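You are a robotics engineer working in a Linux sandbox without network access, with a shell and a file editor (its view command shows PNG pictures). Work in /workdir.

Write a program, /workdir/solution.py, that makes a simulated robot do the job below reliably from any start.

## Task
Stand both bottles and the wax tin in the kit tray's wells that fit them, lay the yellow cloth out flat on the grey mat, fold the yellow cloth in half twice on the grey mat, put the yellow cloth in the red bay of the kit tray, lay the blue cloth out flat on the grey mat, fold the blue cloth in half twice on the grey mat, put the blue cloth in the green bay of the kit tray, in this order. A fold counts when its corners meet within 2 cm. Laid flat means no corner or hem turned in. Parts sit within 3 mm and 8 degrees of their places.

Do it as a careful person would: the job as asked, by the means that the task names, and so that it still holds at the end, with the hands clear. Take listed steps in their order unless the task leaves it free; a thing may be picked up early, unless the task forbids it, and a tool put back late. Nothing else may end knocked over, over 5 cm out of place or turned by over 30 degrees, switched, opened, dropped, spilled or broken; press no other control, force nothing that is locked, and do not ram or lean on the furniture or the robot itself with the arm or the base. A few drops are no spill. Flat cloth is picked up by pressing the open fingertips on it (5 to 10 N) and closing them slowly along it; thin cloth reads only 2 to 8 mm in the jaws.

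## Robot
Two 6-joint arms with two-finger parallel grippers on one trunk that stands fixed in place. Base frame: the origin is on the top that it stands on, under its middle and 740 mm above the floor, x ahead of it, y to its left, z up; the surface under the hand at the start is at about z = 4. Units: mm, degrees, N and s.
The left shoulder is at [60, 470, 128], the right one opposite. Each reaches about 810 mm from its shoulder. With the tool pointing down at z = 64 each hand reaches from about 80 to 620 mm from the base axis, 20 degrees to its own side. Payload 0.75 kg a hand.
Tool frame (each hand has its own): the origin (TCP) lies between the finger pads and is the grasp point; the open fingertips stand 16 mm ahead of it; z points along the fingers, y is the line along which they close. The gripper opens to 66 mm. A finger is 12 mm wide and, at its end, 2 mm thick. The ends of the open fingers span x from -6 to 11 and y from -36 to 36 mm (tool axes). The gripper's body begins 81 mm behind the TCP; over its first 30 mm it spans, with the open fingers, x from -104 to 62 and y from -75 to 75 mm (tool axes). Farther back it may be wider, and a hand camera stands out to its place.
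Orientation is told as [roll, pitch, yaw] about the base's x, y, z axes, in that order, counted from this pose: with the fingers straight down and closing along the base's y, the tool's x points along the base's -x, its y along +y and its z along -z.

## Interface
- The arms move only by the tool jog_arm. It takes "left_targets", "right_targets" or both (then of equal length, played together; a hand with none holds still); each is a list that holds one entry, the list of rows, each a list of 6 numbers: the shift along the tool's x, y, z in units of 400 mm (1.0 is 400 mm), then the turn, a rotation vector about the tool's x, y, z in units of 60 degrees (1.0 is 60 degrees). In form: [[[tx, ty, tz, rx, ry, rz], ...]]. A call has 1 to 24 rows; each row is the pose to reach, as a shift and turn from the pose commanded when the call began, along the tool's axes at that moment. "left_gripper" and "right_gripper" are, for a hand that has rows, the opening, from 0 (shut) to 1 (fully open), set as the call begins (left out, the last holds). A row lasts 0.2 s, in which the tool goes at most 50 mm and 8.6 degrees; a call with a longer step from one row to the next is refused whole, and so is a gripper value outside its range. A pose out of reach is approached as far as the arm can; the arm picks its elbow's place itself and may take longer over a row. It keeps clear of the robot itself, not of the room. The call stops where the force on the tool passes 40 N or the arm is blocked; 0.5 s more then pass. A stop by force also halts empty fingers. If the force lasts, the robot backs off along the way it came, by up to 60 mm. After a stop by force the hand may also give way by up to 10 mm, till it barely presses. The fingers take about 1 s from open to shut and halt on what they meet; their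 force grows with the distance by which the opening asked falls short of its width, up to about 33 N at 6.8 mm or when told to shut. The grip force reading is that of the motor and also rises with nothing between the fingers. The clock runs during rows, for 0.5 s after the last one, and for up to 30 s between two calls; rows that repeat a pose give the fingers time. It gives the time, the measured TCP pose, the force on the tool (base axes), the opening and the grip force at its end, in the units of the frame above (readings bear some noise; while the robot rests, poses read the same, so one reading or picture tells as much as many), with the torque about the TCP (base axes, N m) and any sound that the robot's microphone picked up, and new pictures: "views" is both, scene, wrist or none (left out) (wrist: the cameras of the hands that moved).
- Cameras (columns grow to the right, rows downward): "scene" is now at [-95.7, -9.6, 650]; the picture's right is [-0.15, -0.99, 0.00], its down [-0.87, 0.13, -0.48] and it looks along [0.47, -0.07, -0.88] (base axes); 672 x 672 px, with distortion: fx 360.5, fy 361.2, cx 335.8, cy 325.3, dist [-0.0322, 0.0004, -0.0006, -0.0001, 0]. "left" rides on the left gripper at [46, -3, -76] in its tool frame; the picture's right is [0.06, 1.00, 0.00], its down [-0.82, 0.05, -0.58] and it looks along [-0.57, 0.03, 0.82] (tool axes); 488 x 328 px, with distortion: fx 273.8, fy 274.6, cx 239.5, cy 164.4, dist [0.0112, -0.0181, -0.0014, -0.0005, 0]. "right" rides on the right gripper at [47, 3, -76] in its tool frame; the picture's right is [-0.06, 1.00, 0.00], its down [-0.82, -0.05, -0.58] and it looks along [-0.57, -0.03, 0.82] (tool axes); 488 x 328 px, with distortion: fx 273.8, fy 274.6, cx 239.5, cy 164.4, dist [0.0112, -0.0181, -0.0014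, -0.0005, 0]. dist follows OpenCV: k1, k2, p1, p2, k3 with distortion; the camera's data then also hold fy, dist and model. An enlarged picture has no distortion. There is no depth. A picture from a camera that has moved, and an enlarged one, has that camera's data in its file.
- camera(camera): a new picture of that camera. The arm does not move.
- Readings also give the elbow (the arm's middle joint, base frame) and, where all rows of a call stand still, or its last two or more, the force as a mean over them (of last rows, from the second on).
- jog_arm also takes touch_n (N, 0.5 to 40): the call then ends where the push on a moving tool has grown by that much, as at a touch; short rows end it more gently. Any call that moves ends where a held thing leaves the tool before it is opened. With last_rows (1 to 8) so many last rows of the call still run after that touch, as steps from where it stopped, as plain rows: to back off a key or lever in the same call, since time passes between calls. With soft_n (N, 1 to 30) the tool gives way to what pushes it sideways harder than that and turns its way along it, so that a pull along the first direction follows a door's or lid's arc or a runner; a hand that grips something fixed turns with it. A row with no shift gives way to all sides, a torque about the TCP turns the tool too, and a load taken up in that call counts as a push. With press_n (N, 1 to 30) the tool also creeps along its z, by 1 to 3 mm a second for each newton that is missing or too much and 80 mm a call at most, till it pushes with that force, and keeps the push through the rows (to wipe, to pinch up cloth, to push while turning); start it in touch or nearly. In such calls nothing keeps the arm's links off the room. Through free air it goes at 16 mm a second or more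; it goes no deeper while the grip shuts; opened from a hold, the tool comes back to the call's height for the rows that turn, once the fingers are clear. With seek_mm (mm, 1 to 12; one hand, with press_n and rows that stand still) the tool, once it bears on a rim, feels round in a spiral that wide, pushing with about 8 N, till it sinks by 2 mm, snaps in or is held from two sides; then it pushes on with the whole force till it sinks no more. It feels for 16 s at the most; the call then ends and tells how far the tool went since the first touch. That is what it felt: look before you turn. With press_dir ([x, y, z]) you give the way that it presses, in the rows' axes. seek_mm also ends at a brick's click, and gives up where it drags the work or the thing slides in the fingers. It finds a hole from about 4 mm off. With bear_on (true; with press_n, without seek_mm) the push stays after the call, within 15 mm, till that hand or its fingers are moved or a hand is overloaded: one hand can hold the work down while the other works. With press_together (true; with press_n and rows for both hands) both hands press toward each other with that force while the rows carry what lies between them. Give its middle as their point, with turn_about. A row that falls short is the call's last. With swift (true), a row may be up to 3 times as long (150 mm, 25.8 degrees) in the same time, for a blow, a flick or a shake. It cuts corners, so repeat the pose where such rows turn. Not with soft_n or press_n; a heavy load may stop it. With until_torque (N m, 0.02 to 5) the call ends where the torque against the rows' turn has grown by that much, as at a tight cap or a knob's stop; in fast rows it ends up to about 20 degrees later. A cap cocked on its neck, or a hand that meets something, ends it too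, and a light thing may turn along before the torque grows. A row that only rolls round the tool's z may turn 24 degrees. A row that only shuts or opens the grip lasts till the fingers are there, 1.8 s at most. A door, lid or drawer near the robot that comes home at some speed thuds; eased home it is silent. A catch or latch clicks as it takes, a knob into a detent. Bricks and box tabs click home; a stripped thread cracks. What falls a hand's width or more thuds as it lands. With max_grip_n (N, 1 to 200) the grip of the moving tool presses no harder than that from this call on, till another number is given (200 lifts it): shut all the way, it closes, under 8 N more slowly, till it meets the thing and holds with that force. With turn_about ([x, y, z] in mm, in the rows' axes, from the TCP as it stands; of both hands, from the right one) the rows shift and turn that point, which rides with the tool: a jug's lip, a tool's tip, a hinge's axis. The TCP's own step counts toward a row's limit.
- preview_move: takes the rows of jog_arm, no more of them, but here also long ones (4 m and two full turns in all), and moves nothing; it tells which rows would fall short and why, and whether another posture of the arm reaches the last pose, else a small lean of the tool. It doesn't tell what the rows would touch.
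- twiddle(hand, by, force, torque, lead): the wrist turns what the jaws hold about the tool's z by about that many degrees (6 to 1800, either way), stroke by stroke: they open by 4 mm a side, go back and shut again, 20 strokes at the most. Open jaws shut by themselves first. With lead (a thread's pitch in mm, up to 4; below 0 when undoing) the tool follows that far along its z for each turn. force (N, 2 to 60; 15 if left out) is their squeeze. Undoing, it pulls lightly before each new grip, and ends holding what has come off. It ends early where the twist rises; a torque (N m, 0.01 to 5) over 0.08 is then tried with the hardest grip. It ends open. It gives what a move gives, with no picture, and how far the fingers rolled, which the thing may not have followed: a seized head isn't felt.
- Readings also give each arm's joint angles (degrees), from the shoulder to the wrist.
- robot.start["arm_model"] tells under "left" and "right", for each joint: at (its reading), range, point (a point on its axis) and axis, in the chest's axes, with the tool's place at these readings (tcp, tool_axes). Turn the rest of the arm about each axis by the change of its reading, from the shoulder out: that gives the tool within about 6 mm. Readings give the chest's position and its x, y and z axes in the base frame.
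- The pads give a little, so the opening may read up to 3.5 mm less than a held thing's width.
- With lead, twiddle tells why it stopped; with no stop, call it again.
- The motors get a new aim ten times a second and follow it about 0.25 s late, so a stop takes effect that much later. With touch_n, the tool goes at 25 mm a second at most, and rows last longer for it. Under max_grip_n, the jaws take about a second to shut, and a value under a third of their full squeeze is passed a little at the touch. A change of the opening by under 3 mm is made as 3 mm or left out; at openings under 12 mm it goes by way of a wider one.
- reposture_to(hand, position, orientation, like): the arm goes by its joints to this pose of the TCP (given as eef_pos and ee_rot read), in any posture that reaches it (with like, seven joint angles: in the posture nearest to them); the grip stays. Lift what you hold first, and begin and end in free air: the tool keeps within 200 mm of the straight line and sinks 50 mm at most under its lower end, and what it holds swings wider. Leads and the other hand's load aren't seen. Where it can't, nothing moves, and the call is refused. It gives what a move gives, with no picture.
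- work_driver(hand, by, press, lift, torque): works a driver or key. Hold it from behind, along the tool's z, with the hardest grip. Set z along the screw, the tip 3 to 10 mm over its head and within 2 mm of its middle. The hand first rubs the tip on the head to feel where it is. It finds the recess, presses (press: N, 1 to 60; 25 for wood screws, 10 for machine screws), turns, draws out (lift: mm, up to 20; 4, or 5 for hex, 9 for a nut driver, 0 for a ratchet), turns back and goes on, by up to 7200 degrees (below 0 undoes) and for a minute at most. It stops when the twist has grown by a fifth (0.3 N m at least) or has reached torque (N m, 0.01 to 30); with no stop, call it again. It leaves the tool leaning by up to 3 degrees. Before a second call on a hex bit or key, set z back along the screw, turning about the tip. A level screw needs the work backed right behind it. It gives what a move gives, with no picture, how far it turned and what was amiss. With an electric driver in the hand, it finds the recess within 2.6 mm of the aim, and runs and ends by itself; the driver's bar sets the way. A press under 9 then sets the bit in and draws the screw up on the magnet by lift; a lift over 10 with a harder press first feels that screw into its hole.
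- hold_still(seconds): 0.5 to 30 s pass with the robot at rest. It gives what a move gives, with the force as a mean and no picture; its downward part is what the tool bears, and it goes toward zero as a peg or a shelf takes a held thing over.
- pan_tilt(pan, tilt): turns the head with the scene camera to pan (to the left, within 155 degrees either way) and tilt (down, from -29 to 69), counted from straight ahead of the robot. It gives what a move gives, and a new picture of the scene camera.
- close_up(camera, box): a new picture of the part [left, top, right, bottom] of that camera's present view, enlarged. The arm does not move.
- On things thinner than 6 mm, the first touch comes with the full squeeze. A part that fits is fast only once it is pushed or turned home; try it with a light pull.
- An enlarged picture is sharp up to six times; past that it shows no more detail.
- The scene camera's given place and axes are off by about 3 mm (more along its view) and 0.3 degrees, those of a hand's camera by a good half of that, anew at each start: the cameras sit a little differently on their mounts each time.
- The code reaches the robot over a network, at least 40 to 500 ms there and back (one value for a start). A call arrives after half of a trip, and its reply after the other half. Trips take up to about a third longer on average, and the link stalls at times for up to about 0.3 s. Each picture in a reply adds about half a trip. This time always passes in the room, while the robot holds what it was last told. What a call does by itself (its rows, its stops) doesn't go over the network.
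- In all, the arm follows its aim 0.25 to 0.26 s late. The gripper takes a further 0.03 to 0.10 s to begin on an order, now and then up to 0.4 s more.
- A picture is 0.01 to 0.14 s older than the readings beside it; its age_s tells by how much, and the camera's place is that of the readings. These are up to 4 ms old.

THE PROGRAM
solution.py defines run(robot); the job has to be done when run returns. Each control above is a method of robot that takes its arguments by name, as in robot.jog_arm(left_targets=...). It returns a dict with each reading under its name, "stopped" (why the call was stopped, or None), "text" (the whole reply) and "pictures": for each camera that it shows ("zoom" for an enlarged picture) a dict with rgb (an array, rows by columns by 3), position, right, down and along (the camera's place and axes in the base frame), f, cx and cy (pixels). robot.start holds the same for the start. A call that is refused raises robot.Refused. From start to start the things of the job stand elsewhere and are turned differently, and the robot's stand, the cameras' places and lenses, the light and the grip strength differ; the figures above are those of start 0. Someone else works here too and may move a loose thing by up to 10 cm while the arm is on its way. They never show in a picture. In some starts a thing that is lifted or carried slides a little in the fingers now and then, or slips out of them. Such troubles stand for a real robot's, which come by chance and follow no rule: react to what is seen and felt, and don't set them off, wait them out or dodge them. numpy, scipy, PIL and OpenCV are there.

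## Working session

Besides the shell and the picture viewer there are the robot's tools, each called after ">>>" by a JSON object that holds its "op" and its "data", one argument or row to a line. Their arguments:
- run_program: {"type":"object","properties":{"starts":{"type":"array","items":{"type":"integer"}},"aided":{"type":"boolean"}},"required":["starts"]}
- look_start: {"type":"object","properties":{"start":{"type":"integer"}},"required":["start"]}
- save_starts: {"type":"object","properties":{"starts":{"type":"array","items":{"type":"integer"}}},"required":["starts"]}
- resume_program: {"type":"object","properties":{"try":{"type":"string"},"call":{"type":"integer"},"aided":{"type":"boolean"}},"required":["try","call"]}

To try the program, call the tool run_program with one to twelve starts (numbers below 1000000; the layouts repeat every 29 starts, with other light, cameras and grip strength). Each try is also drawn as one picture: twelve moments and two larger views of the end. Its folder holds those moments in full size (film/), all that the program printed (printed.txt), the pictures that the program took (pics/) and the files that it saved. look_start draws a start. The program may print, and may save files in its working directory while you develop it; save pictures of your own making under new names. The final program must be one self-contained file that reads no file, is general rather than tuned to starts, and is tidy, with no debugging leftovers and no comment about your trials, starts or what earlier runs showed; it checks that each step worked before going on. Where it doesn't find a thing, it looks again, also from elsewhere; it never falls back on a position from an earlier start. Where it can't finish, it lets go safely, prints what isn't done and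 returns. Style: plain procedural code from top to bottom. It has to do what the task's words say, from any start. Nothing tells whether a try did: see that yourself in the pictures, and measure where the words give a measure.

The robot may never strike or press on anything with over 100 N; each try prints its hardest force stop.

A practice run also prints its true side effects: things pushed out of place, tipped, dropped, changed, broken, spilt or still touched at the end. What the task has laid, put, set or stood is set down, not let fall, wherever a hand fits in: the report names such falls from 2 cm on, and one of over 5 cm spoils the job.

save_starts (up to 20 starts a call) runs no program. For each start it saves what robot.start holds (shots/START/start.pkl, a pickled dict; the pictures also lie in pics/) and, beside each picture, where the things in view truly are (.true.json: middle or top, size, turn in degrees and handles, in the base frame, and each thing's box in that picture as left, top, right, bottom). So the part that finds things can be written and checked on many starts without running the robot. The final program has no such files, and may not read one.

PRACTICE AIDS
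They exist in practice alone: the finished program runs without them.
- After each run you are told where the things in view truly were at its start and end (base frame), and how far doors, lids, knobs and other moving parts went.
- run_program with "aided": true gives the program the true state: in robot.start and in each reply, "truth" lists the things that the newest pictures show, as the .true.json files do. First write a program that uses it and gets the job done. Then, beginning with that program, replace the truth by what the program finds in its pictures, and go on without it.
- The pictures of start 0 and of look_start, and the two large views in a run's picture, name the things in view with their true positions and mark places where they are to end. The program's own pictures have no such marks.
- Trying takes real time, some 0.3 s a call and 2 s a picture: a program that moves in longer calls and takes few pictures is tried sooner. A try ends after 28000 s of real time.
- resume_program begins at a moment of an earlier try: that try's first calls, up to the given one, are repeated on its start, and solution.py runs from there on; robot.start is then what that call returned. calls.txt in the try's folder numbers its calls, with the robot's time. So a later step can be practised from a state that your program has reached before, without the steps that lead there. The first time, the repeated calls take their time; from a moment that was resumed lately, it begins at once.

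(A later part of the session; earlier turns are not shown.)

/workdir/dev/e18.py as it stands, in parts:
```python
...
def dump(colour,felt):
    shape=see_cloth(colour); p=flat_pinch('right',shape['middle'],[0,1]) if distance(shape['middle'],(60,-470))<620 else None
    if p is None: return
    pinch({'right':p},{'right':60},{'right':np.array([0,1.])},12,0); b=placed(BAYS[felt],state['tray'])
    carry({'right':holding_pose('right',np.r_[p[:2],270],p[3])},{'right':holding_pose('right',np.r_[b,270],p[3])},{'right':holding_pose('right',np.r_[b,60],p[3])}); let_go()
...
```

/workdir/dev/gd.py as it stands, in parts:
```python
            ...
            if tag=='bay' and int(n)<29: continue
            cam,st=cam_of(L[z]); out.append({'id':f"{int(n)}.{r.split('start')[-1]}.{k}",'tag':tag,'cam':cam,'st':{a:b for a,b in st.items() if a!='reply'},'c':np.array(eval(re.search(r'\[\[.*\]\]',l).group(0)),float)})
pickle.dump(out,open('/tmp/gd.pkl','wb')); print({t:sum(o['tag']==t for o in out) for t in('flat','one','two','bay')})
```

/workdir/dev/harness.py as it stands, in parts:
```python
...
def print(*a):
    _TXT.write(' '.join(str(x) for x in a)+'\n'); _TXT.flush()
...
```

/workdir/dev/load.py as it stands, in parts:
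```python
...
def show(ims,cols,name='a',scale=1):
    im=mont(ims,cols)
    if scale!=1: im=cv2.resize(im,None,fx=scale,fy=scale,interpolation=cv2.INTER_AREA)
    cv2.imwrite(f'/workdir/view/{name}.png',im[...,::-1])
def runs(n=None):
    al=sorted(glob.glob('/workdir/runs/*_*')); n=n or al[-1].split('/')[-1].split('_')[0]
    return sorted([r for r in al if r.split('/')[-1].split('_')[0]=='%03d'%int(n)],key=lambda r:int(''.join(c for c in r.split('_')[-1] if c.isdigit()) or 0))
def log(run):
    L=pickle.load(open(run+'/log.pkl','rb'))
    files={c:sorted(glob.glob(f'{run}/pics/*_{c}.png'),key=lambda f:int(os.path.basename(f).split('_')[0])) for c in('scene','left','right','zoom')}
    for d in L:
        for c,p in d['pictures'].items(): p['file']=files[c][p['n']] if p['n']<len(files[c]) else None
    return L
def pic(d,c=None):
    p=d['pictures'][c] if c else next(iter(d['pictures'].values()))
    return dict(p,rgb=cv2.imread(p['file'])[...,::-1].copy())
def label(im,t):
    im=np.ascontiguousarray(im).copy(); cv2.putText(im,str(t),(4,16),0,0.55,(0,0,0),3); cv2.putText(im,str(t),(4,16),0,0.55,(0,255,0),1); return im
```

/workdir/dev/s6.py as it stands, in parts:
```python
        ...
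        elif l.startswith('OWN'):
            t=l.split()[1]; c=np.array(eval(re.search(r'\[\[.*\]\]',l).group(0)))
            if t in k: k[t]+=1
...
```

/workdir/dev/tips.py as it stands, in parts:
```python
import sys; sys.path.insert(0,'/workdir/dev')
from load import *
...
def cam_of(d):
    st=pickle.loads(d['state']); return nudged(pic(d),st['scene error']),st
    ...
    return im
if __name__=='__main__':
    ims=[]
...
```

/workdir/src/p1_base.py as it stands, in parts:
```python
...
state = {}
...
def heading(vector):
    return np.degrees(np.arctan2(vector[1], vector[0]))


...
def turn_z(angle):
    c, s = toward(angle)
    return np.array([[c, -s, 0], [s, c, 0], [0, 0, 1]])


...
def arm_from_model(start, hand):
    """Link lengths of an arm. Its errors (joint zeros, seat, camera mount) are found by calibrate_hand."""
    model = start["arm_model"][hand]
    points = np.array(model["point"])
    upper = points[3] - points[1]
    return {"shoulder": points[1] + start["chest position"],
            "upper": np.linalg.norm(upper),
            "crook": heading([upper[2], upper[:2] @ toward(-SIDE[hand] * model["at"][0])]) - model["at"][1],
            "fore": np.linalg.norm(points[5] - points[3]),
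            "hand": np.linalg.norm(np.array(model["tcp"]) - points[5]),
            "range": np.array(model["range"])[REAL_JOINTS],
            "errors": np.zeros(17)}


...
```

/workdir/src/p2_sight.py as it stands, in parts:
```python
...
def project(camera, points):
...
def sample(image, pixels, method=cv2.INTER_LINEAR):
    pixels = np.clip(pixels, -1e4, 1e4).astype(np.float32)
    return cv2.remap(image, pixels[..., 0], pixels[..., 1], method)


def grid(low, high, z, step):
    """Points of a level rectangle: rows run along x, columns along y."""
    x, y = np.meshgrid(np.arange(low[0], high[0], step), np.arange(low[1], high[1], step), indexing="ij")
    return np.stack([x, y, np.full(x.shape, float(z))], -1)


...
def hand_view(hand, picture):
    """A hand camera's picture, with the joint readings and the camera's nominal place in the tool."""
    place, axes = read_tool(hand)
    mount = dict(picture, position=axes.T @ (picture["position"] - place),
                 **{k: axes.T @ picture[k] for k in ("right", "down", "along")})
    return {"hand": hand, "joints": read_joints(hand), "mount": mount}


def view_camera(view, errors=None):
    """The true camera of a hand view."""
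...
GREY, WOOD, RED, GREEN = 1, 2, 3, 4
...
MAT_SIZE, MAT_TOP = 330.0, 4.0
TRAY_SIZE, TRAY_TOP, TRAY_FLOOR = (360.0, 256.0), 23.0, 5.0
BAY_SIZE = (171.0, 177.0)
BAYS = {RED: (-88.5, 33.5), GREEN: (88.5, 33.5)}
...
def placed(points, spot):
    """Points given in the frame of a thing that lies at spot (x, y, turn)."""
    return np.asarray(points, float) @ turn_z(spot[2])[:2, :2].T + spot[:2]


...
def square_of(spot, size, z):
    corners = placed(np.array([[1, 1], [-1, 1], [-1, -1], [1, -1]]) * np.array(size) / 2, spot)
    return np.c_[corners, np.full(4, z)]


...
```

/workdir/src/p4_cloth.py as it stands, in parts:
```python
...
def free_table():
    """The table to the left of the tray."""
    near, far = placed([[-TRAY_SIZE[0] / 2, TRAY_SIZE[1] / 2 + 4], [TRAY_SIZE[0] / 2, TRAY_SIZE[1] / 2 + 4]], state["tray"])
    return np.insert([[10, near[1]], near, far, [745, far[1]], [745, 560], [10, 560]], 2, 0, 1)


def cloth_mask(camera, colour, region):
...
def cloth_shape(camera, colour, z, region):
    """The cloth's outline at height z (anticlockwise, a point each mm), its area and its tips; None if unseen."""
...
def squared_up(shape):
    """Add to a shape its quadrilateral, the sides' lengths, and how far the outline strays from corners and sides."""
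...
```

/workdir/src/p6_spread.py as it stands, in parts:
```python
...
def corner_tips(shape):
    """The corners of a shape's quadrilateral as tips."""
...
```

```bash
cd /workdir; for s in 60 40; do awk '/FOLD2/{n++} n==2 && /#/' runs/033_start$s/log.txt | sed -n '1,32p' | sed 's/_fold_again>//; s/fold_again>//; s/<lambda>>//g; s/ w=[0-9]*//' | cut -c1-150; echo; done
```

```text
#553 _pinch>pinch>travel  t=929.3 |r n21 [306.9  83.9  91.7   2.4  19.9  -1.6] F[1.0, 4.3, 0.8] g41.0/0.0
#554 pinch>touch_down>descend>move  t=930.2 |r n1 [311.9  76.1  37.3   1.8  19.2  -4.9] F[8.6, 28.1, -2.2] g41.0/0.1
#555 pinch>touch_down>descend>move  t=931.1 |r n1 [313.7  77.5  36.3   1.5  19.7  -4. ] F[9.5, 28.7, -1.5] g41.0/0.2
#556 _pinch>pinch>touch_down>move  t=932.6 |r n4 [313.2  79.   24.5   1.5  19.9  -3. ] F[3.2, 12.3, 0.0] g41.0/0.1
#557 pinch>touch_down>press>stay  t=934.6 |r n3 [313.3  81.3  23.8   1.4  20.3  -2.4] F[-3.0, -10.3, 5.4] g42.6/0.1
#558 pinch>touch_down>press>stay  t=935.7 |r n2 [313.5  82.   23.9   1.5  20.4  -2.1] F[1.0, 4.4, 13.3] g41.5/0.0
#559 scoop>_pinch>pinch  t=937.0 |r n3 [311.9  67.1  24.1   1.5  21.3  -0.5] F[5.4, 18.7, 10.6] g1.7/33.4
#560 _pinch>pinch>wait_for_jaws>stay  t=938.0 |r n1 [311.9  67.1  24.1   1.5  21.3  -0.4] F[4.9, 18.2, 10.4] g1.7/33.0
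#561 _let_go>let_go>stay  t=940.6 |l n3 [238.1 443.3 268.5  -9.7   0.   -1.5] F[1.5, 0.2, 2.3] g29.6/0.1 |r n3 [312.   67.3  24.5   1.6  21.4  -0.5] F
#562 _let_go>let_go>move  t=942.3 |l n5 [238.1 443.3 268.4  -9.7   0.   -1.5] F[0.4, -0.5, 1.9] g29.6/0.0 |r n5 [313.8  61.6 125.4   1.9  20.2  -2.3] 
#563 see_folded>cloth_on_table>park>travel  t=946.9 |r n18 [ 245.  -441.8  269.7    9.2   -0.7   -1.2] F[6.1, 2.7, 4.2] g43.7/0.1
#564 _see_folded>see_folded>cloth_on_table>scene_picture camera t=None scene:21
#565 _see_folded>see_folded>cloth_on_table>scene_zoom close_up t=None zoom:27

#448 _pinch>pinch>travel  t=739.0 |r n18 [310.7  69.3  95.7   0.3  16.   -1.8] F[-3.1, -6.8, 0.8] g43.7/0.0
#449 pinch>touch_down>descend>move  t=739.8 |r n1 [314.2  70.   54.4  -0.3  15.6  -4.2] F[0.0, 1.3, 2.6] g43.7/0.0
#450 pinch>touch_down>descend>move  t=740.8 |r n1 [313.3  65.8  25.4  -0.1  15.4  -5.5] F[2.6, 11.2, 2.9] g43.2/0.1
#451 _pinch>pinch>touch_down>move  t=741.8 |r n2 [314.1  68.9  25.2   0.2  15.8  -4.2] F[1.2, 10.2, 10.1] g42.1/0.2
#452 pinch>touch_down>press>stay  t=743.1 |r n3 [315.   71.8  24.9  -0.   16.2  -3.2] F[2.2, 10.8, 13.2] g42.6/0.1
#453 pinch>touch_down>press>stay  t=744.1 |r n2 [315.   71.8  24.9  -0.   16.2  -3.2] F[2.1, 9.9, 11.8] g42.6/0.1
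#454 scoop>_pinch>pinch  t=745.4 |r n3 [312.1  55.3  24.6   0.1  16.8  -1.6] F[4.7, 19.2, 11.3] g2.1/33.3
#455 _pinch>pinch>wait_for_jaws>stay  t=746.2 |r n1 [312.1  55.3  24.6   0.1  16.8  -1.6] F[4.7, 18.4, 9.8] g2.1/32.7
#456 carry>move  t=751.1 |r n21 [ 326.6 -144.3   39.6   -1.3   -1.2   25.9] F[7.8, 7.8, -3.0] g2.1/32.7
#457 descend>move  t=752.0 |r n1 [ 329.3 -137.4   40.6   -0.3    0.4   28.3] F[5.0, 4.7, -1.0] g2.1/32.9
#458 descend>move  t=753.0 |r n2 [ 328.4 -134.7   34.6    0.1    0.7   28.5] F[1.4, 0.1, 4.4] g2.1/33.0
#459 hold_down>travel  t=756.1 |l n12 [267.3  22.3  98.  -12.4  -1.5 -36.6] F[-5.1, 6.3, 1.2] g0.0/18.6
#460 hold_down>move  t=757.4 |l n2 [273.4 -29.4  56.  -11.2  -1.  -36.3] F[-2.8, 6.9, 2.0] g0.0/18.3
#461 hold_down>touch_down>descend>move  t=758.4 |l n2 [271.2 -52.5  33.9 -11.9  -1.1 -35.7] F[-5.2, 8.1, 2.7] g0.0/18.9
#462 hold_down>touch_down>move  t=759.7 |l n3 [271.7 -56.7  21.  -12.4  -1.2 -36.5] F[-2.6, 4.7, 7.9] g0.0/19.1
#463 hold_down>touch_down>press>stay  t=761.0 |l n3 [272.  -57.3  20.8 -12.4  -1.2 -36.8] F[-0.5, 0.0, 6.5] g0.0/18.9
#464 hold_down>touch_down>press>stay  t=762.0 |l n2 [272.1 -57.5  20.8 -12.3  -1.1 -36.8] F[-0.6, 0.5, 7.1] g0.0/19.1
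#465 hold_down>press>stay  t=763.2 |l n3 [272.9 -58.7  20.6 -12.3  -1.  -37.3] F[-0.8, 3.3, 10.4] g0.0/19.3
#466 stay  t=764.7 |r n3 [ 326.9 -134.6   32.7    0.     0.5   28.4] F[0.6, 0.1, 2.5] g20.0/0.0
#467 glide>move  t=766.0 |r n3 [ 326.5 -149.4   27.     0.2   -0.7   27.5] F[6.6, 5.6, -6.0] g20.0/0.1
#468 glide>move  t=767.2 |r n3 [ 326.1 -165.4   31.3   -0.4   -0.2   27.8] F[6.1, 7.0, -4.8] g20.0/0.1
#469 glide>move  t=768.4 |r n2 [ 326.9 -179.5   29.6   -0.    -0.1   28.3] F[7.5, 6.1, -4.3] g20.0/0.1
#470 rise>move  t=769.4 |r n2 [ 324.1 -182.9   58.4   -0.2   -0.    28.1] F[0.6, 0.1, -6.8] g20.0/0.0
#471 move  t=770.6 |r n2 [ 352.  -134.3   61.9    0.1    0.7   28.6] F[-6.0, -5.1, 0.2] g0.0/25.5
#472 descend>move  t=771.9 |r n3 [ 356.1 -130.6   35.1   -0.2    0.4   28.3] F[-0.4, -0.4, 3.8] g0.0/25.6
#473 descend>move  t=772.9 |r n2 [ 354.3 -130.1   25.6   -0.3    0.2   28. ] F[1.4, 0.3, 3.7] g0.0/25.1
#474 glide>move  t=774.1 |r n3 [ 350.4 -143.7   22.5    0.2   -0.3   27.7] F[7.1, 7.2, -2.1] g0.0/25.0
#475 glide>move  t=775.4 |r n3 [ 354.3 -163.6   23.4   -0.2   -0.5   27.6] F[7.3, 7.2, -4.5] g0.0/25.9
#476 glide>move  t=776.4 |r n2 [ 353.3 -177.6   23.9    0.1   -0.3   27.9] F[7.7, 6.5, -4.2] g0.0/25.6
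#477 press>stay  t=777.9 |r n4 [ 355.3 -177.7   23.6    0.     0.4   28.5] F[2.9, 2.3, 2.6] g0.0/25.5
#478 rise>move  t=778.8 |r n1 [ 351.1 -180.4   29.1   -0.1   -0.5   28. ] F[-1.0, 0.1, -6.9] g0.0/25.2
#479 rise>move  t=780.2 |l n4 [272.4 -52.5  61.4 -11.8  -1.8 -34.8] F[1.5, -1.4, -7.0] g0.0/19.4 |r n4 [ 352.3 -180.7   98.9   -0.3   -0.5   27.9] F[0
```

```bash
cd /workdir; cat > dev/gs.py <<'EOF'
# dataset for the corner gauge: camera, true corners (bottom to top), rough open corner and inward direction
import sys,re; sys.path.insert(0,'/workdir/dev')
from tips import *
out=[]
for n in sys.argv[1:]:
  for r in sorted(runs(n),key=lambda s:int(s.split('start')[-1])):
    L=log(r); lines=open(r+'/log.txt').read().split('\n'); z=None; k=0; Z=int(n)>=33; one=None; last=None
    for l in lines:
        if l.startswith('#') and 'zoom:' in l: z=int(l.split()[0][1:])
        l=l.strip()
        if l.startswith('CASE'): k+=1; Z=int(n)>=33 or 'hems=1' in l
        name=f"{int(n)}.{r.split('start')[-1]}.{k}"
        if l.startswith('OWN') and l.split()[1] in('one','two','bay','tamped'):
            tag=l.split()[1].replace('tamped','bay'); cam,st=cam_of(L[z]); state.update(st); col=st['colour']
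            c=np.array(eval(re.search(r'\[\[.*\]\]',l).group(0)),float)[[1,2,3,0] if Z else [2,1,0,3]]
            if tag=='bay': region=square_of(np.r_[placed(BAYS[RED if col=='yellow' else GREEN],state['tray']),state['tray'][2]],np.array(BAY_SIZE)+50,TRAY_TOP); sh=cloth_shape(cam,col,TRAY_FLOOR+6,region)
            else: sh=cloth_shape(cam,col,MAT_TOP+(5 if tag=='two' else 3),free_table())
            if not sh: continue
            sh=squared_up(sh)
            if tag=='one': one=sh; continue
            j=int(np.linalg.norm(sh['corners']-np.median(c[:,:2],0),axis=1).argmin())
            last={'id':name,'tag':tag,'Z':Z,'kind':'scene','cam':cam,'c':c,'shape':sh,'j':j,'one':one,'colour':col}; out.append(last)
        if l.startswith('PEEK'):
            st=pickle.loads(L[z]['state']); state.update(st); state['reply']=L[z-1]
            out.append(dict(last,kind='wrist',cam=view_camera(hand_view('right',pic(L[z])))))
pickle.dump(out,open('/tmp/gs.pkl','wb'))
import collections; print(collections.Counter((o['tag'],o['kind'],o['Z'],o['j']) for o in out))
EOF
python3 dev/gs.py 028 029 030 032 033
```

```text
Counter({('two', 'scene', False, 1): 52, ('two', 'scene', True, 2): 41, ('bay', 'scene', True, 0): 30, ('bay', 'scene', False, 1): 26, ('bay', 'scene', False, 2): 20, ('two', 'wrist', True, 2): 20, ('bay', 'wrist', True, 0): 5, ('bay', 'scene', False, 0): 1})
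```

```bash
cd /workdir; cat > dev/ge.py <<'EOF'
import sys; sys.path.insert(0,'/workdir/dev')
from tips import *
D=pickle.load(open('/tmp/gs.pkl','rb'))
def far(c,n=2): return np.linalg.norm(c[:,None,:n]-c[:,:n],axis=2).max()
K=3.0
def rect(o,z=12):
    tip=corner_tips(o['shape'])[o['j']]; a=heading(tip['inward'])
    g=grid((-25,-25),(65,65),z,1/K); g[...,:2]=placed(g[...,:2],np.r_[tip['place'],a-45])
    px=project(o['cam'],g); im=sample(o['cam']['rgb'].astype(np.float32),px)
    eye=o['cam']['position']; q=eye+(o['c']-eye)*((z-eye[2])/(o['c'][:,2]-eye[2]))[:,None]
    q=((q[:,:2]-tip['place'])@turn_z(a-45)[:2,:2]+25)*K
    mask=sample(cloth_mask(o['cam'],o['colour'],square_of(np.r_[tip['place']+30*tip['inward'],a-45],(130,130),z)).astype(np.uint8),px,cv2.INTER_NEAREST)>0
    return im,mask,q
def edges(im):
    g=np.log(im.max(2)+12)
    def grad(s):
        b=cv2.GaussianBlur(g,(0,0),s); return cv2.Sobel(b,-1,1,0)/8,cv2.Sobel(b,-1,0,1)/8
    f,c=grad(1.0),grad(3.5); x,y=f[0]-c[0],f[1]-c[1]
    xx,xy,yy=[cv2.GaussianBlur(v,(0,0),1.6) for v in (x*x,x*y,y*y)]
    return np.sqrt(np.hypot(xx-yy,2*xy))
if __name__=='__main__':
    sel=[o for o in D if o['kind']==sys.argv[1] and o['tag']==sys.argv[2] and o['Z']==bool(int(sys.argv[3])) and far(o['c'])<45]; ims=[]
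    for o in sel[int(sys.argv[4]):int(sys.argv[5])]:
        im,mask,q=rect(o); e=edges(im); a=np.clip(im*200/np.median(im.max(2)[mask]),0,255).astype(np.uint8); b=np.repeat(np.clip(e*9000,0,255).astype(np.uint8)[...,None],3,2)
        for k,p in enumerate(q): cv2.circle(b,tuple(p[::-1].astype(int)),3,[(0,200,0),(0,100,255),(255,0,255),(255,0,0)][k],-1)
        ims.append(label(np.hstack([a,b]),f"{o['id']} {far(o['c']):.0f}/{far(o['c'],3):.0f}"))
    print(len(sel)); show(ims,3,scale=0.9)
EOF
python3 dev/ge.py wrist two 1 0 15
```

```text
19
```

View /workdir/view/a.png

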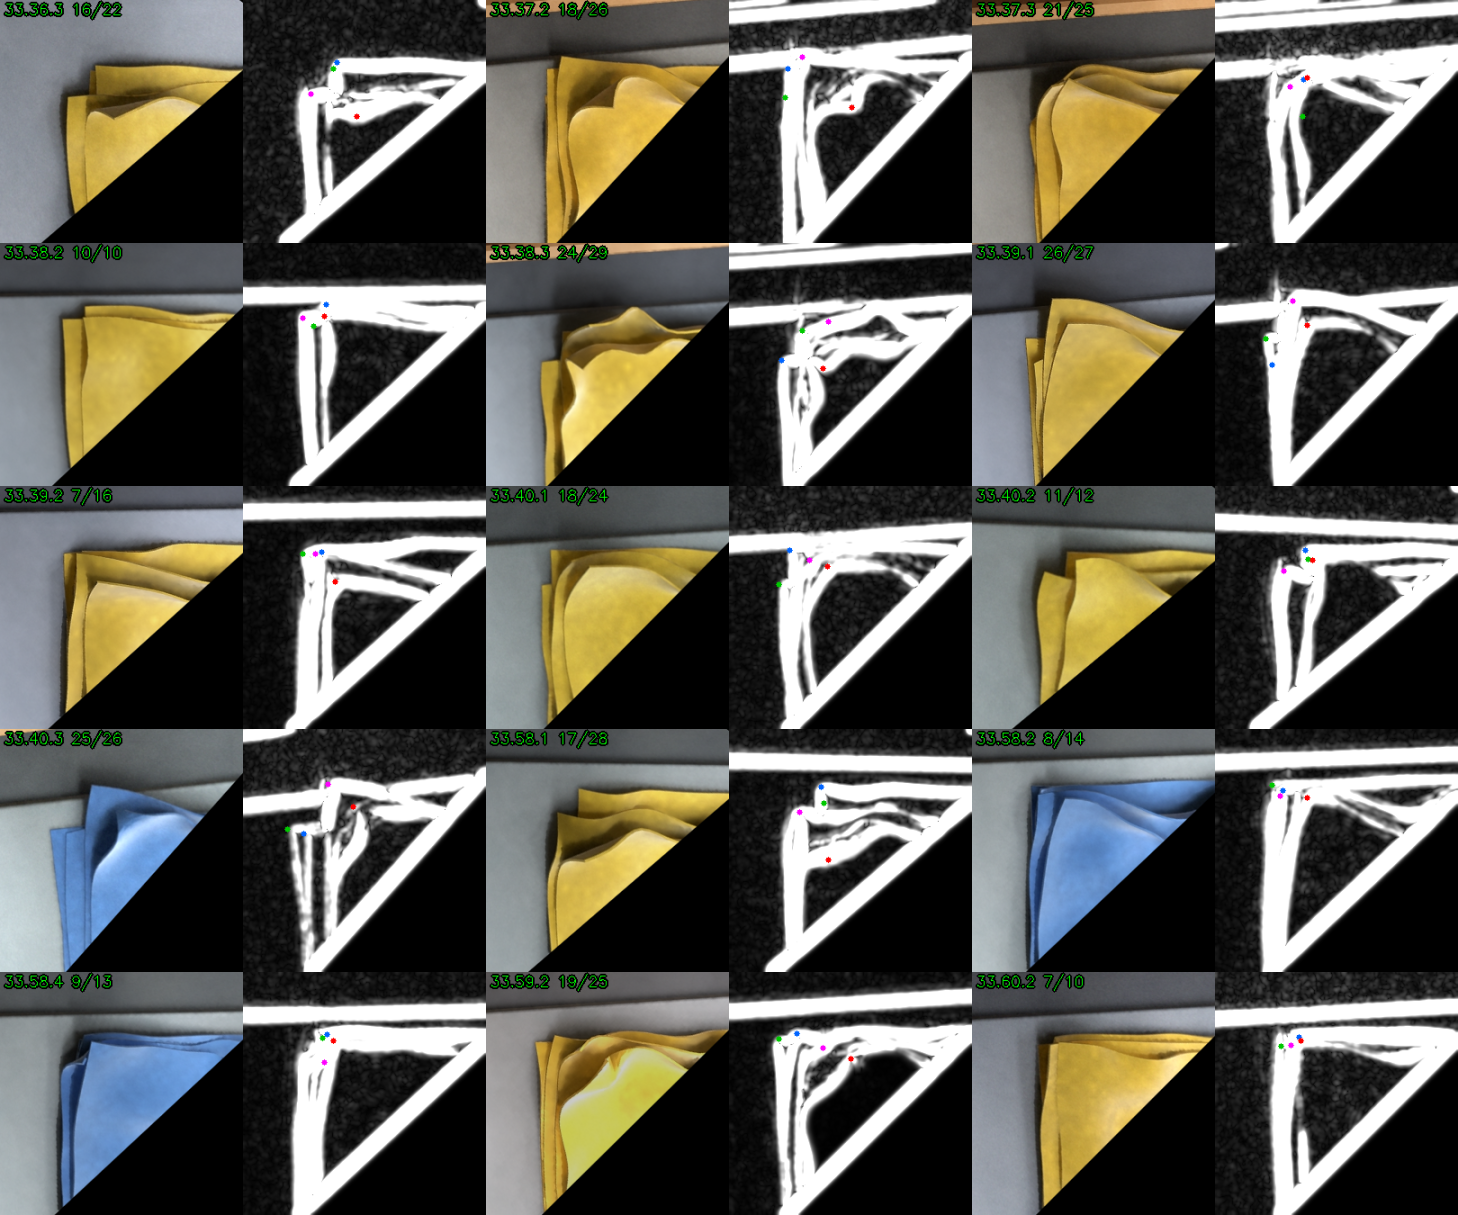

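```bash
cd /workdir; sed -i 's/e\*9000/e*6000/' dev/ge.py; python3 dev/ge.py scene bay 1 8 26
```

```text
28
```

View /workdir/view/a.png

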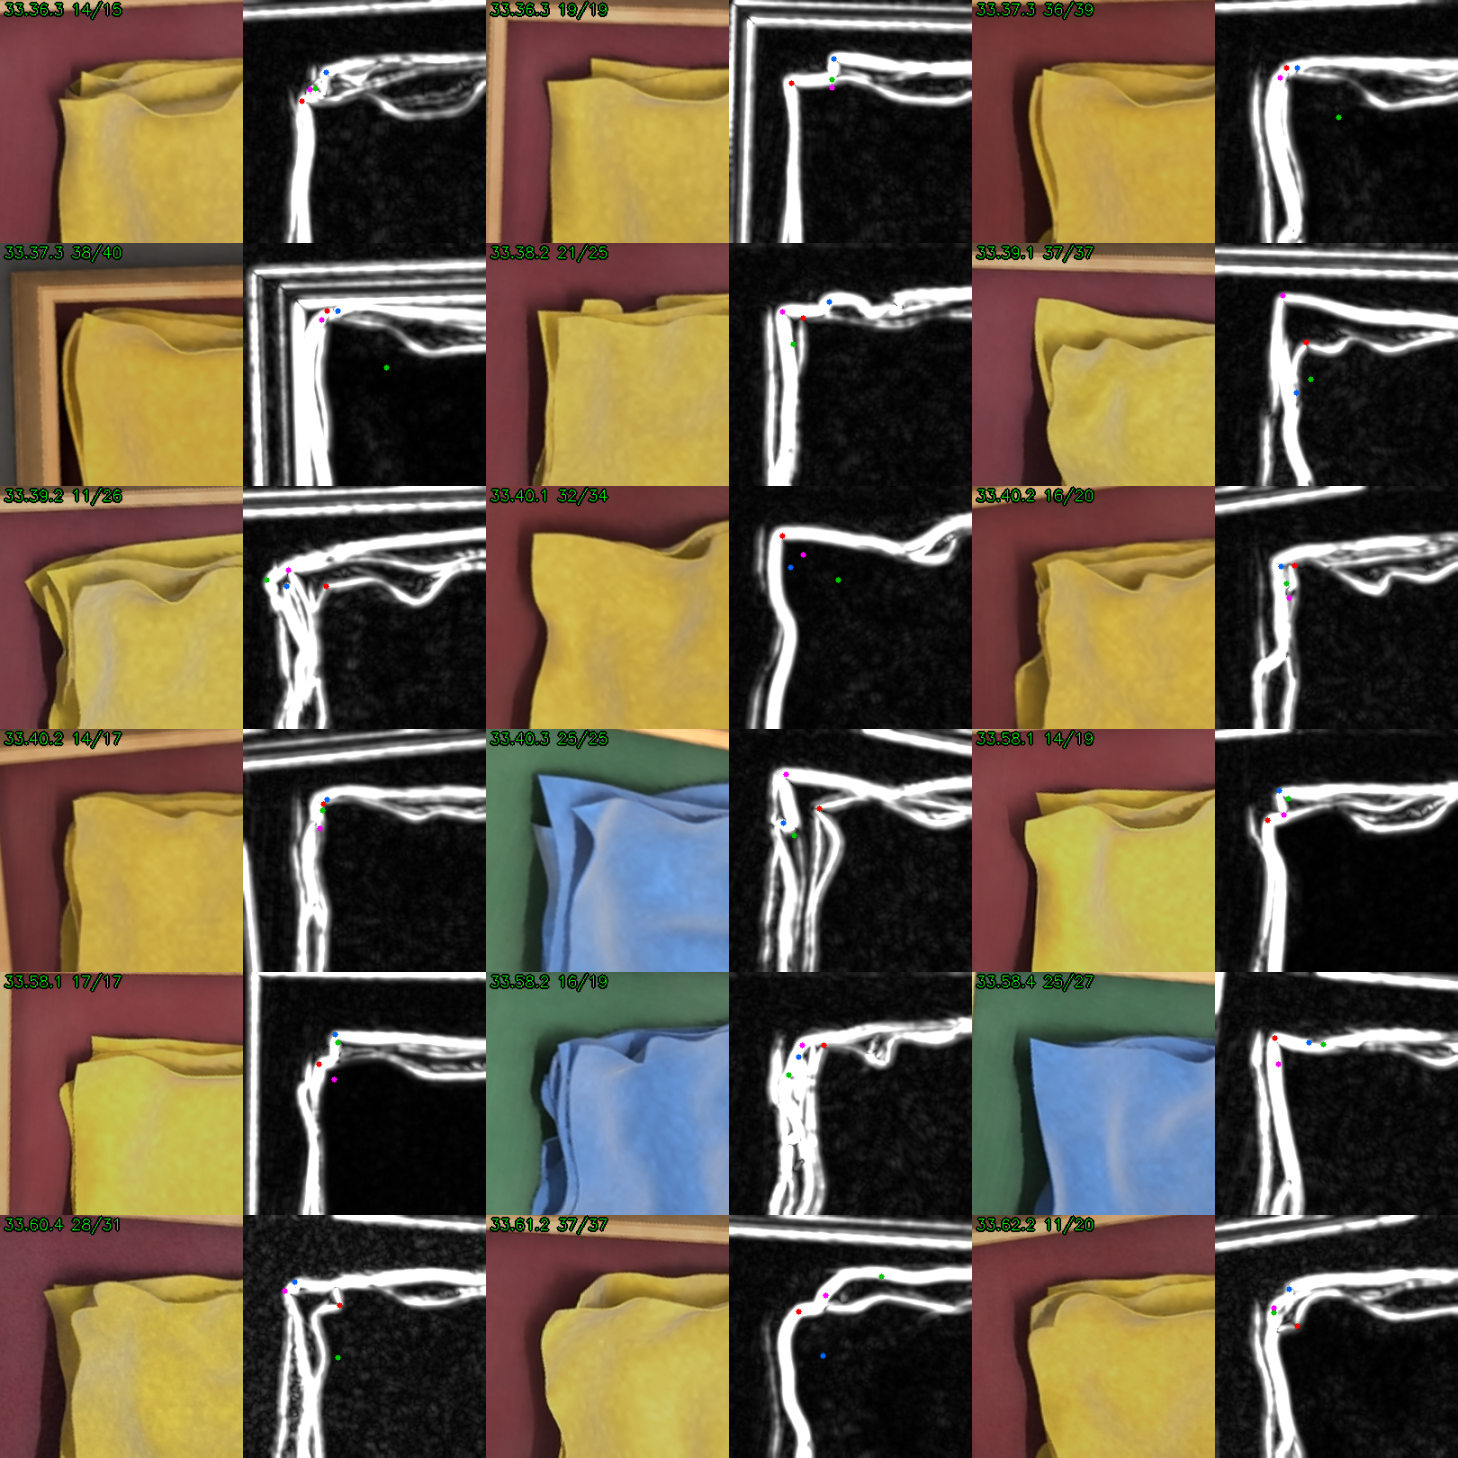

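```bash
cd /workdir; wc -l src/*.py; cat src/p1_base.py
```

```text
  320 src/p1_base.py
  341 src/p2_sight.py
  323 src/p3_items.py
  138 src/p4_cloth.py
  237 src/p5_hold.py
  231 src/p6_spread.py
  189 src/p7_fold.py
   28 src/p9_run.py
 1807 total
"""Stock the care kit: stand the bottles and the tin in their wells, then spread, fold and stow both cloths.

Lengths are in mm and angles in degrees. A hand's pose is [x, y, z, yaw, lean x, lean y]: the place of the
TCP, the heading that its camera faces, and the way that the fingers lean from straight down.
"""
import cv2
import numpy as np
from scipy.ndimage import gaussian_filter1d, minimum_filter1d
from scipy.optimize import least_squares
from scipy.spatial.transform import Rotation

HANDS = ("left", "right")
SIDE = {"left": 1.0, "right": -1.0}
FINGERS_DOWN = np.diag([-1.0, 1.0, -1.0])
REAL_JOINTS = [0, 1, 3, 4, 5, 6]
FULL_GAP = 66.0
TIP = 16.0

state = {}


class GiveUp(Exception):
    """A step cannot be finished."""


class Setback(Exception):
    """A move with cloth went wrong: let go, look again and go on from what is seen."""


# ---------------------------------------------------------------- geometry

def wrap(angle, period=360.0):
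    return (angle + period / 2) % period - period / 2


def unit(vector):
    return np.asarray(vector, float) / max(np.linalg.norm(vector), 1e-9)


def heading(vector):
    return np.degrees(np.arctan2(vector[1], vector[0]))


def toward(angle):
    return np.array([np.cos(np.radians(angle)), np.sin(np.radians(angle))])


def distance(a, b):
    return np.linalg.norm(np.asarray(a, float)[:2] - np.asarray(b, float)[:2])


def turn_y(angle):
    c, s = toward(angle)
    return np.array([[c, 0, s], [0, 1, 0], [-s, 0, c]])


def turn_z(angle):
    c, s = toward(angle)
    return np.array([[c, -s, 0], [s, c, 0], [0, 0, 1]])


def turn_by(vector):
    return cv2.Rodrigues(np.radians(np.asarray(vector, float)))[0]


def pose(place, z, yaw=0.0, lean=(0.0, 0.0)):
    return np.array([place[0], place[1], z, yaw, lean[0], lean[1]], float)


def shifted(p, by):
    return p + np.r_[by, np.zeros(6 - len(by))]


def at_height(p, z):
    return np.r_[p[:2], z, p[3:]]


def axes_of(p):
    return turn_by([p[5], -p[4], 0]) @ turn_z(p[3]) @ FINGERS_DOWN


# ---------------------------------------------------------------- kinematics

def arm_from_model(start, hand):
    """Link lengths of an arm. Its errors (joint zeros, seat, camera mount) are found by calibrate_hand."""
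    model = start["arm_model"][hand]
    points = np.array(model["point"])
    upper = points[3] - points[1]
    return {"shoulder": points[1] + start["chest position"],
            "upper": np.linalg.norm(upper),
            "crook": heading([upper[2], upper[:2] @ toward(-SIDE[hand] * model["at"][0])]) - model["at"][1],
            "fore": np.linalg.norm(points[5] - points[3]),
            "hand": np.linalg.norm(np.array(model["tcp"]) - points[5]),
            "range": np.array(model["range"])[REAL_JOINTS],
            "errors": np.zeros(17)}


def forward(hand, q):
    """Place and axes of the tool that the joint angles q stand for."""
    arm, s = state["arm"][hand], -SIDE[hand]
    waist = turn_z(s * q[0])
    fore = waist @ turn_y(q[1] + q[2])
    axes = fore @ turn_z(s * q[3]) @ turn_y(q[4]) @ turn_z(s * q[5])
    elbow = arm["shoulder"] + arm["upper"] * (waist @ turn_y(q[1] + arm["crook"]))[:, 2]
    return elbow + arm["fore"] * fore[:, 2] + arm["hand"] * axes[:, 2], axes


def inverse(hand, place, axes):
    """Joint angles (elbow up) for a tool pose, and by how much the wrist is within the arm's reach."""
    arm, s = state["arm"][hand], -SIDE[hand]
    wrist = place - arm["hand"] * axes[:, 2] - arm["shoulder"]
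    a, b, far = arm["upper"], arm["fore"], np.linalg.norm(wrist)
    slope = np.degrees(np.arccos(wrist[2] / far))
    upper = slope - np.degrees(np.arccos(np.clip((a * a + far * far - b * b) / (2 * a * far), -1, 1)))
    fore = slope + np.degrees(np.arccos(np.clip((b * b + far * far - a * a) / (2 * b * far), -1, 1)))
    rest = (turn_z(heading(wrist)) @ turn_y(fore)).T @ axes
    q = [s * heading(wrist), upper - arm["crook"], fore - upper + arm["crook"], s * heading(rest[:, 2]),
         np.degrees(np.arccos(np.clip(rest[2, 2], -1, 1))), s * heading([-rest[2, 0], rest[2, 1]])]
    return np.array(q), a + b - far


def true_tool(hand, q, errors=None):
    """Where the tool truly is when the joints read q."""
    arm = state["arm"][hand]
    errors = arm["errors"] if errors is None else errors
    place, axes = forward(hand, q + errors[:6])
    seat = turn_by([errors[9], errors[10], 0])
    return arm["shoulder"] + errors[6:9] + seat @ (place - arm["shoulder"]), seat @ axes


def joints_for(hand, p):
    """The joint readings at which the tool truly has the pose p, and the reach that is left."""
    arm = state["arm"][hand]
    errors = arm["errors"]
    seat = turn_by([errors[9], errors[10], 0])
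    place = arm["shoulder"] + seat.T @ (p[:3] - arm["shoulder"] - errors[6:9])
    q, spare = inverse(hand, place, seat.T @ axes_of(p))
    return q - errors[:6], spare


def reachable(hand, p, spare=10.0):
    q, left_over = joints_for(hand, p)
    limits = state["arm"][hand]["range"]
    return bool(left_over > spare and q[4] > 18 and abs(q[3]) < 95
                and np.all(q > limits[:, 0] + 4) and np.all(q < limits[:, 1] - 4))


def outward(hand, place):
    """Heading from the hand's shoulder to a place."""
    return heading(np.asarray(place)[:2] - state["arm"][hand]["shoulder"][:2])


def read_tool(hand):
    reply = state["reply"]
    axes = Rotation.from_euler("xyz", reply[hand + "_ee_rot"], degrees=True).as_matrix() @ FINGERS_DOWN
    return np.array(reply[hand + "_eef_pos"], float), axes


def read_joints(hand):
    return inverse(hand, *read_tool(hand))[0]


def pose_at(hand, q):
    """The hand's true pose at the joint readings q."""
    place, axes = true_tool(hand, q)
    lean = unit(axes[:2, 2]) * np.degrees(np.arccos(np.clip(-axes[2, 2], -1, 1)))
    upright = turn_by([-lean[1], lean[0], 0]) @ axes
    return facing(hand, np.r_[place, heading(-upright[:, 0]), lean])


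def facing(hand, p):
    """The same pose, with its yaw counted the way round that the wrist can turn."""
    out = outward(hand, p)
    return np.r_[p[:3], out + wrap(p[3] - out), p[4:]]


def where(hand):
    return pose_at(hand, read_joints(hand))


def gap(hand):
    return state["reply"][hand + "_finger_gap"]


# ---------------------------------------------------------------- motion

def resync(hand):
    """Count the next rows from where the hand has got to."""
    state["command"][hand] = read_tool(hand)
    state["aim"][hand] = where(hand)


def turn_vector(turn):
    return Rotation.from_matrix(turn).as_rotvec(degrees=True)


def rows_for(paths):
    """The place and axes to command for each pose of the paths, with rows put in where a step is too long."""
    rows = [{hand: state["command"][hand] for hand in paths}]
    for poses in zip(*paths.values()):
        last, steps = rows[-1], {}
        for hand, p in zip(paths, poses):
            place, axes = forward(hand, joints_for(hand, p)[0])
            steps[hand] = place - last[hand][0], turn_vector(axes @ last[hand][1].T)
        parts = 1 + int(max(max(np.linalg.norm(shift) / 48, np.linalg.norm(turn) / 8.3) for shift, turn in steps.values()))
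        rows += [{hand: (last[hand][0] + share * shift, turn_by(share * turn) @ last[hand][1]) for hand, (shift, turn) in steps.items()}
                 for share in np.arange(1, parts + 1) / parts]
    return rows[1:]


def follow(paths, gaps=None, **options):
    """Play one pose a row for each hand in paths. Returns why the robot stopped early, or None."""
    views = options.pop("views", None)
    rows = rows_for(paths)
    for first in range(0, len(rows), 24):
        order, batch = dict(options), rows[first:first + 24]
        for hand in paths:
            place, axes = state["command"][hand]
            order[hand + "_targets"] = [[np.r_[axes.T @ (row[hand][0] - place) / 400, turn_vector(axes.T @ row[hand][1]) / 60]
                                         .round(6).tolist() for row in batch]]
            if gaps and hand in gaps:
                order[hand + "_gripper"] = float(np.clip(gaps[hand] / FULL_GAP, 0, 1))
            if "press_n" in options and len(paths) == 1:
                order.setdefault("press_dir", (-axes_of(state["aim"][hand])[2]).round(4).tolist())
        if views and first + 24 >= len(rows):
            order["views"] = views
        state["reply"] = state["robot"].jog_arm(**order)
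        stopped = state["reply"]["stopped"] or ("out of reach" if "hand out of reach" in state["reply"]["text"] else None)
        for hand, path in paths.items():
            state["command"][hand], state["aim"][hand] = batch[-1][hand], np.array(path[-1], float)
            if stopped or "press_n" in options:
                resync(hand)
        if stopped:
            return stopped
    return None


def turn_between(a, b):
    return np.degrees(np.arccos(np.clip((np.trace(axes_of(a).T @ axes_of(b)) - 1) / 2, -1, 1)))


def rows_between(a, b, pace):
    """How many rows the way from one pose to another needs, as a fraction."""
    turn = max(turn_between(a, b), np.hypot(b[3] - a[3], np.linalg.norm(b[4:] - a[4:])))
    return max(np.linalg.norm(b[:3] - a[:3]) / pace, turn / 6.5, 0.01)


def move(routes, pace=40.0, rest=0, gaps=None, **options):
    """Take each hand along straight lines through its poses, pace mm a row; the hands keep in step."""
    routes = {hand: np.vstack([state["aim"][hand], route]) for hand, route in routes.items()}
    paths = {hand: [] for hand in routes}
    for leg in range(len(next(iter(routes.values()))) - 1):
        rows = int(np.ceil(max(rows_between(route[leg], route[leg + 1], pace) for route in routes.values())))
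        for hand, route in routes.items():
            paths[hand] += list(np.linspace(route[leg], route[leg + 1], rows + 1)[1:])
    return follow({hand: path + path[-1:] * rest for hand, path in paths.items()}, gaps, **options)


def stay(hands, rows, gaps=None, **options):
    return follow({hand: [state["aim"][hand]] * rows for hand in hands}, gaps, **options)


def swing_path(hand, goal, rows):
    """Poses from the hand's aim to a goal, joint by joint and never lower than the ends."""
    first, last = joints_for(hand, state["aim"][hand])[0], joints_for(hand, goal)[0]
    roll = state["reply"][hand + "_joint angles"][6]
    first[5] = np.clip(roll + wrap(first[5] - roll), -172, 172)
    path = np.array([pose_at(hand, q) for q in np.linspace(first, last, rows + 1)])
    path[:, 2] = np.maximum(path[:, 2], np.linspace(path[0, 2], path[-1, 2], rows + 1))
    path[0] = state["aim"][hand]
    return path


def swing_paths(goals):
    """Paths on which the hands swing to their goals, one waiting for the other if need be, and whether they keep clear."""
    for rows in (1, 2, 3, 4, 6, 8, 10, 12, 14, 16, 18, 21, 24, 28, 32, 40, 48, 64):
        paths = {hand: swing_path(hand, goal, rows) for hand, goal in goals.items()}
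        if all(np.linalg.norm(b[:3] - a[:3]) < 42 and turn_between(a, b) < 6.5 for path in paths.values() for a, b in zip(path, path[1:])):
            break
    if len(goals) == 1:
        return paths, True
    needed = min(25, clearance(goals) - 4, clearance(state["aim"]) - 4)
    for lag in (0, 4, -4, 8, -8, 16, -16):
        steps = np.clip(np.arange(rows + abs(lag) + 1)[:, None] - [max(lag, 0), max(-lag, 0)], 0, rows)
        if all(clearance({"left": paths["left"][a], "right": paths["right"][b]}) > needed for a, b in steps[1::2]):
            return {hand: paths[hand][steps[:, k]] for k, hand in enumerate(HANDS)}, True
    return paths, False


def travel(goals, gaps=None, **options):
    """Swing the hands to their goals through free air, by way of their own sides where they would meet."""
    paths, clear = swing_paths(goals)
    if not clear:
        aside = {hand: path[len(path) // 2] + [0, 110 * SIDE[hand], 40, 0, 0, 0] for hand, path in paths.items()}
        follow({hand: list(path[1:]) for hand, path in swing_paths(aside)[0].items()}, gaps)
        paths = swing_paths(goals)[0]
    return follow({hand: list(path[1:]) for hand, path in paths.items()}, gaps, **options)


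def rest_pose(hand):
    place = state["arm"][hand]["shoulder"][:2] + [180, -30 * SIDE[hand]]
    return pose(place, 270, outward(hand, place))


def park(*hands):
    """Bring the hands out of the scene camera's way."""
    away = [hand for hand in hands if np.abs(state["aim"][hand] - rest_pose(hand)).max() > 5]
    if away and travel({hand: rest_pose(hand) for hand in away}, dict.fromkeys(away, 44)):
        for hand in 2 * sorted(away, key=lambda hand: -SIDE[hand] * where(hand)[1]):
            move({hand: shifted(state["aim"][hand], [0, 0, np.clip(200 - where(hand)[2], 1, 60)])})
            travel({hand: rest_pose(hand)})


def wake(robot):
    start = robot.start
    state.clear()
    state.update(robot=robot, reply=start, command={}, aim={}, arm={hand: arm_from_model(start, hand) for hand in HANDS})
    state["mount"] = {hand: hand_view(hand, start["pictures"][hand])["mount"] for hand in HANDS}
    for hand in HANDS:
        resync(hand)
```

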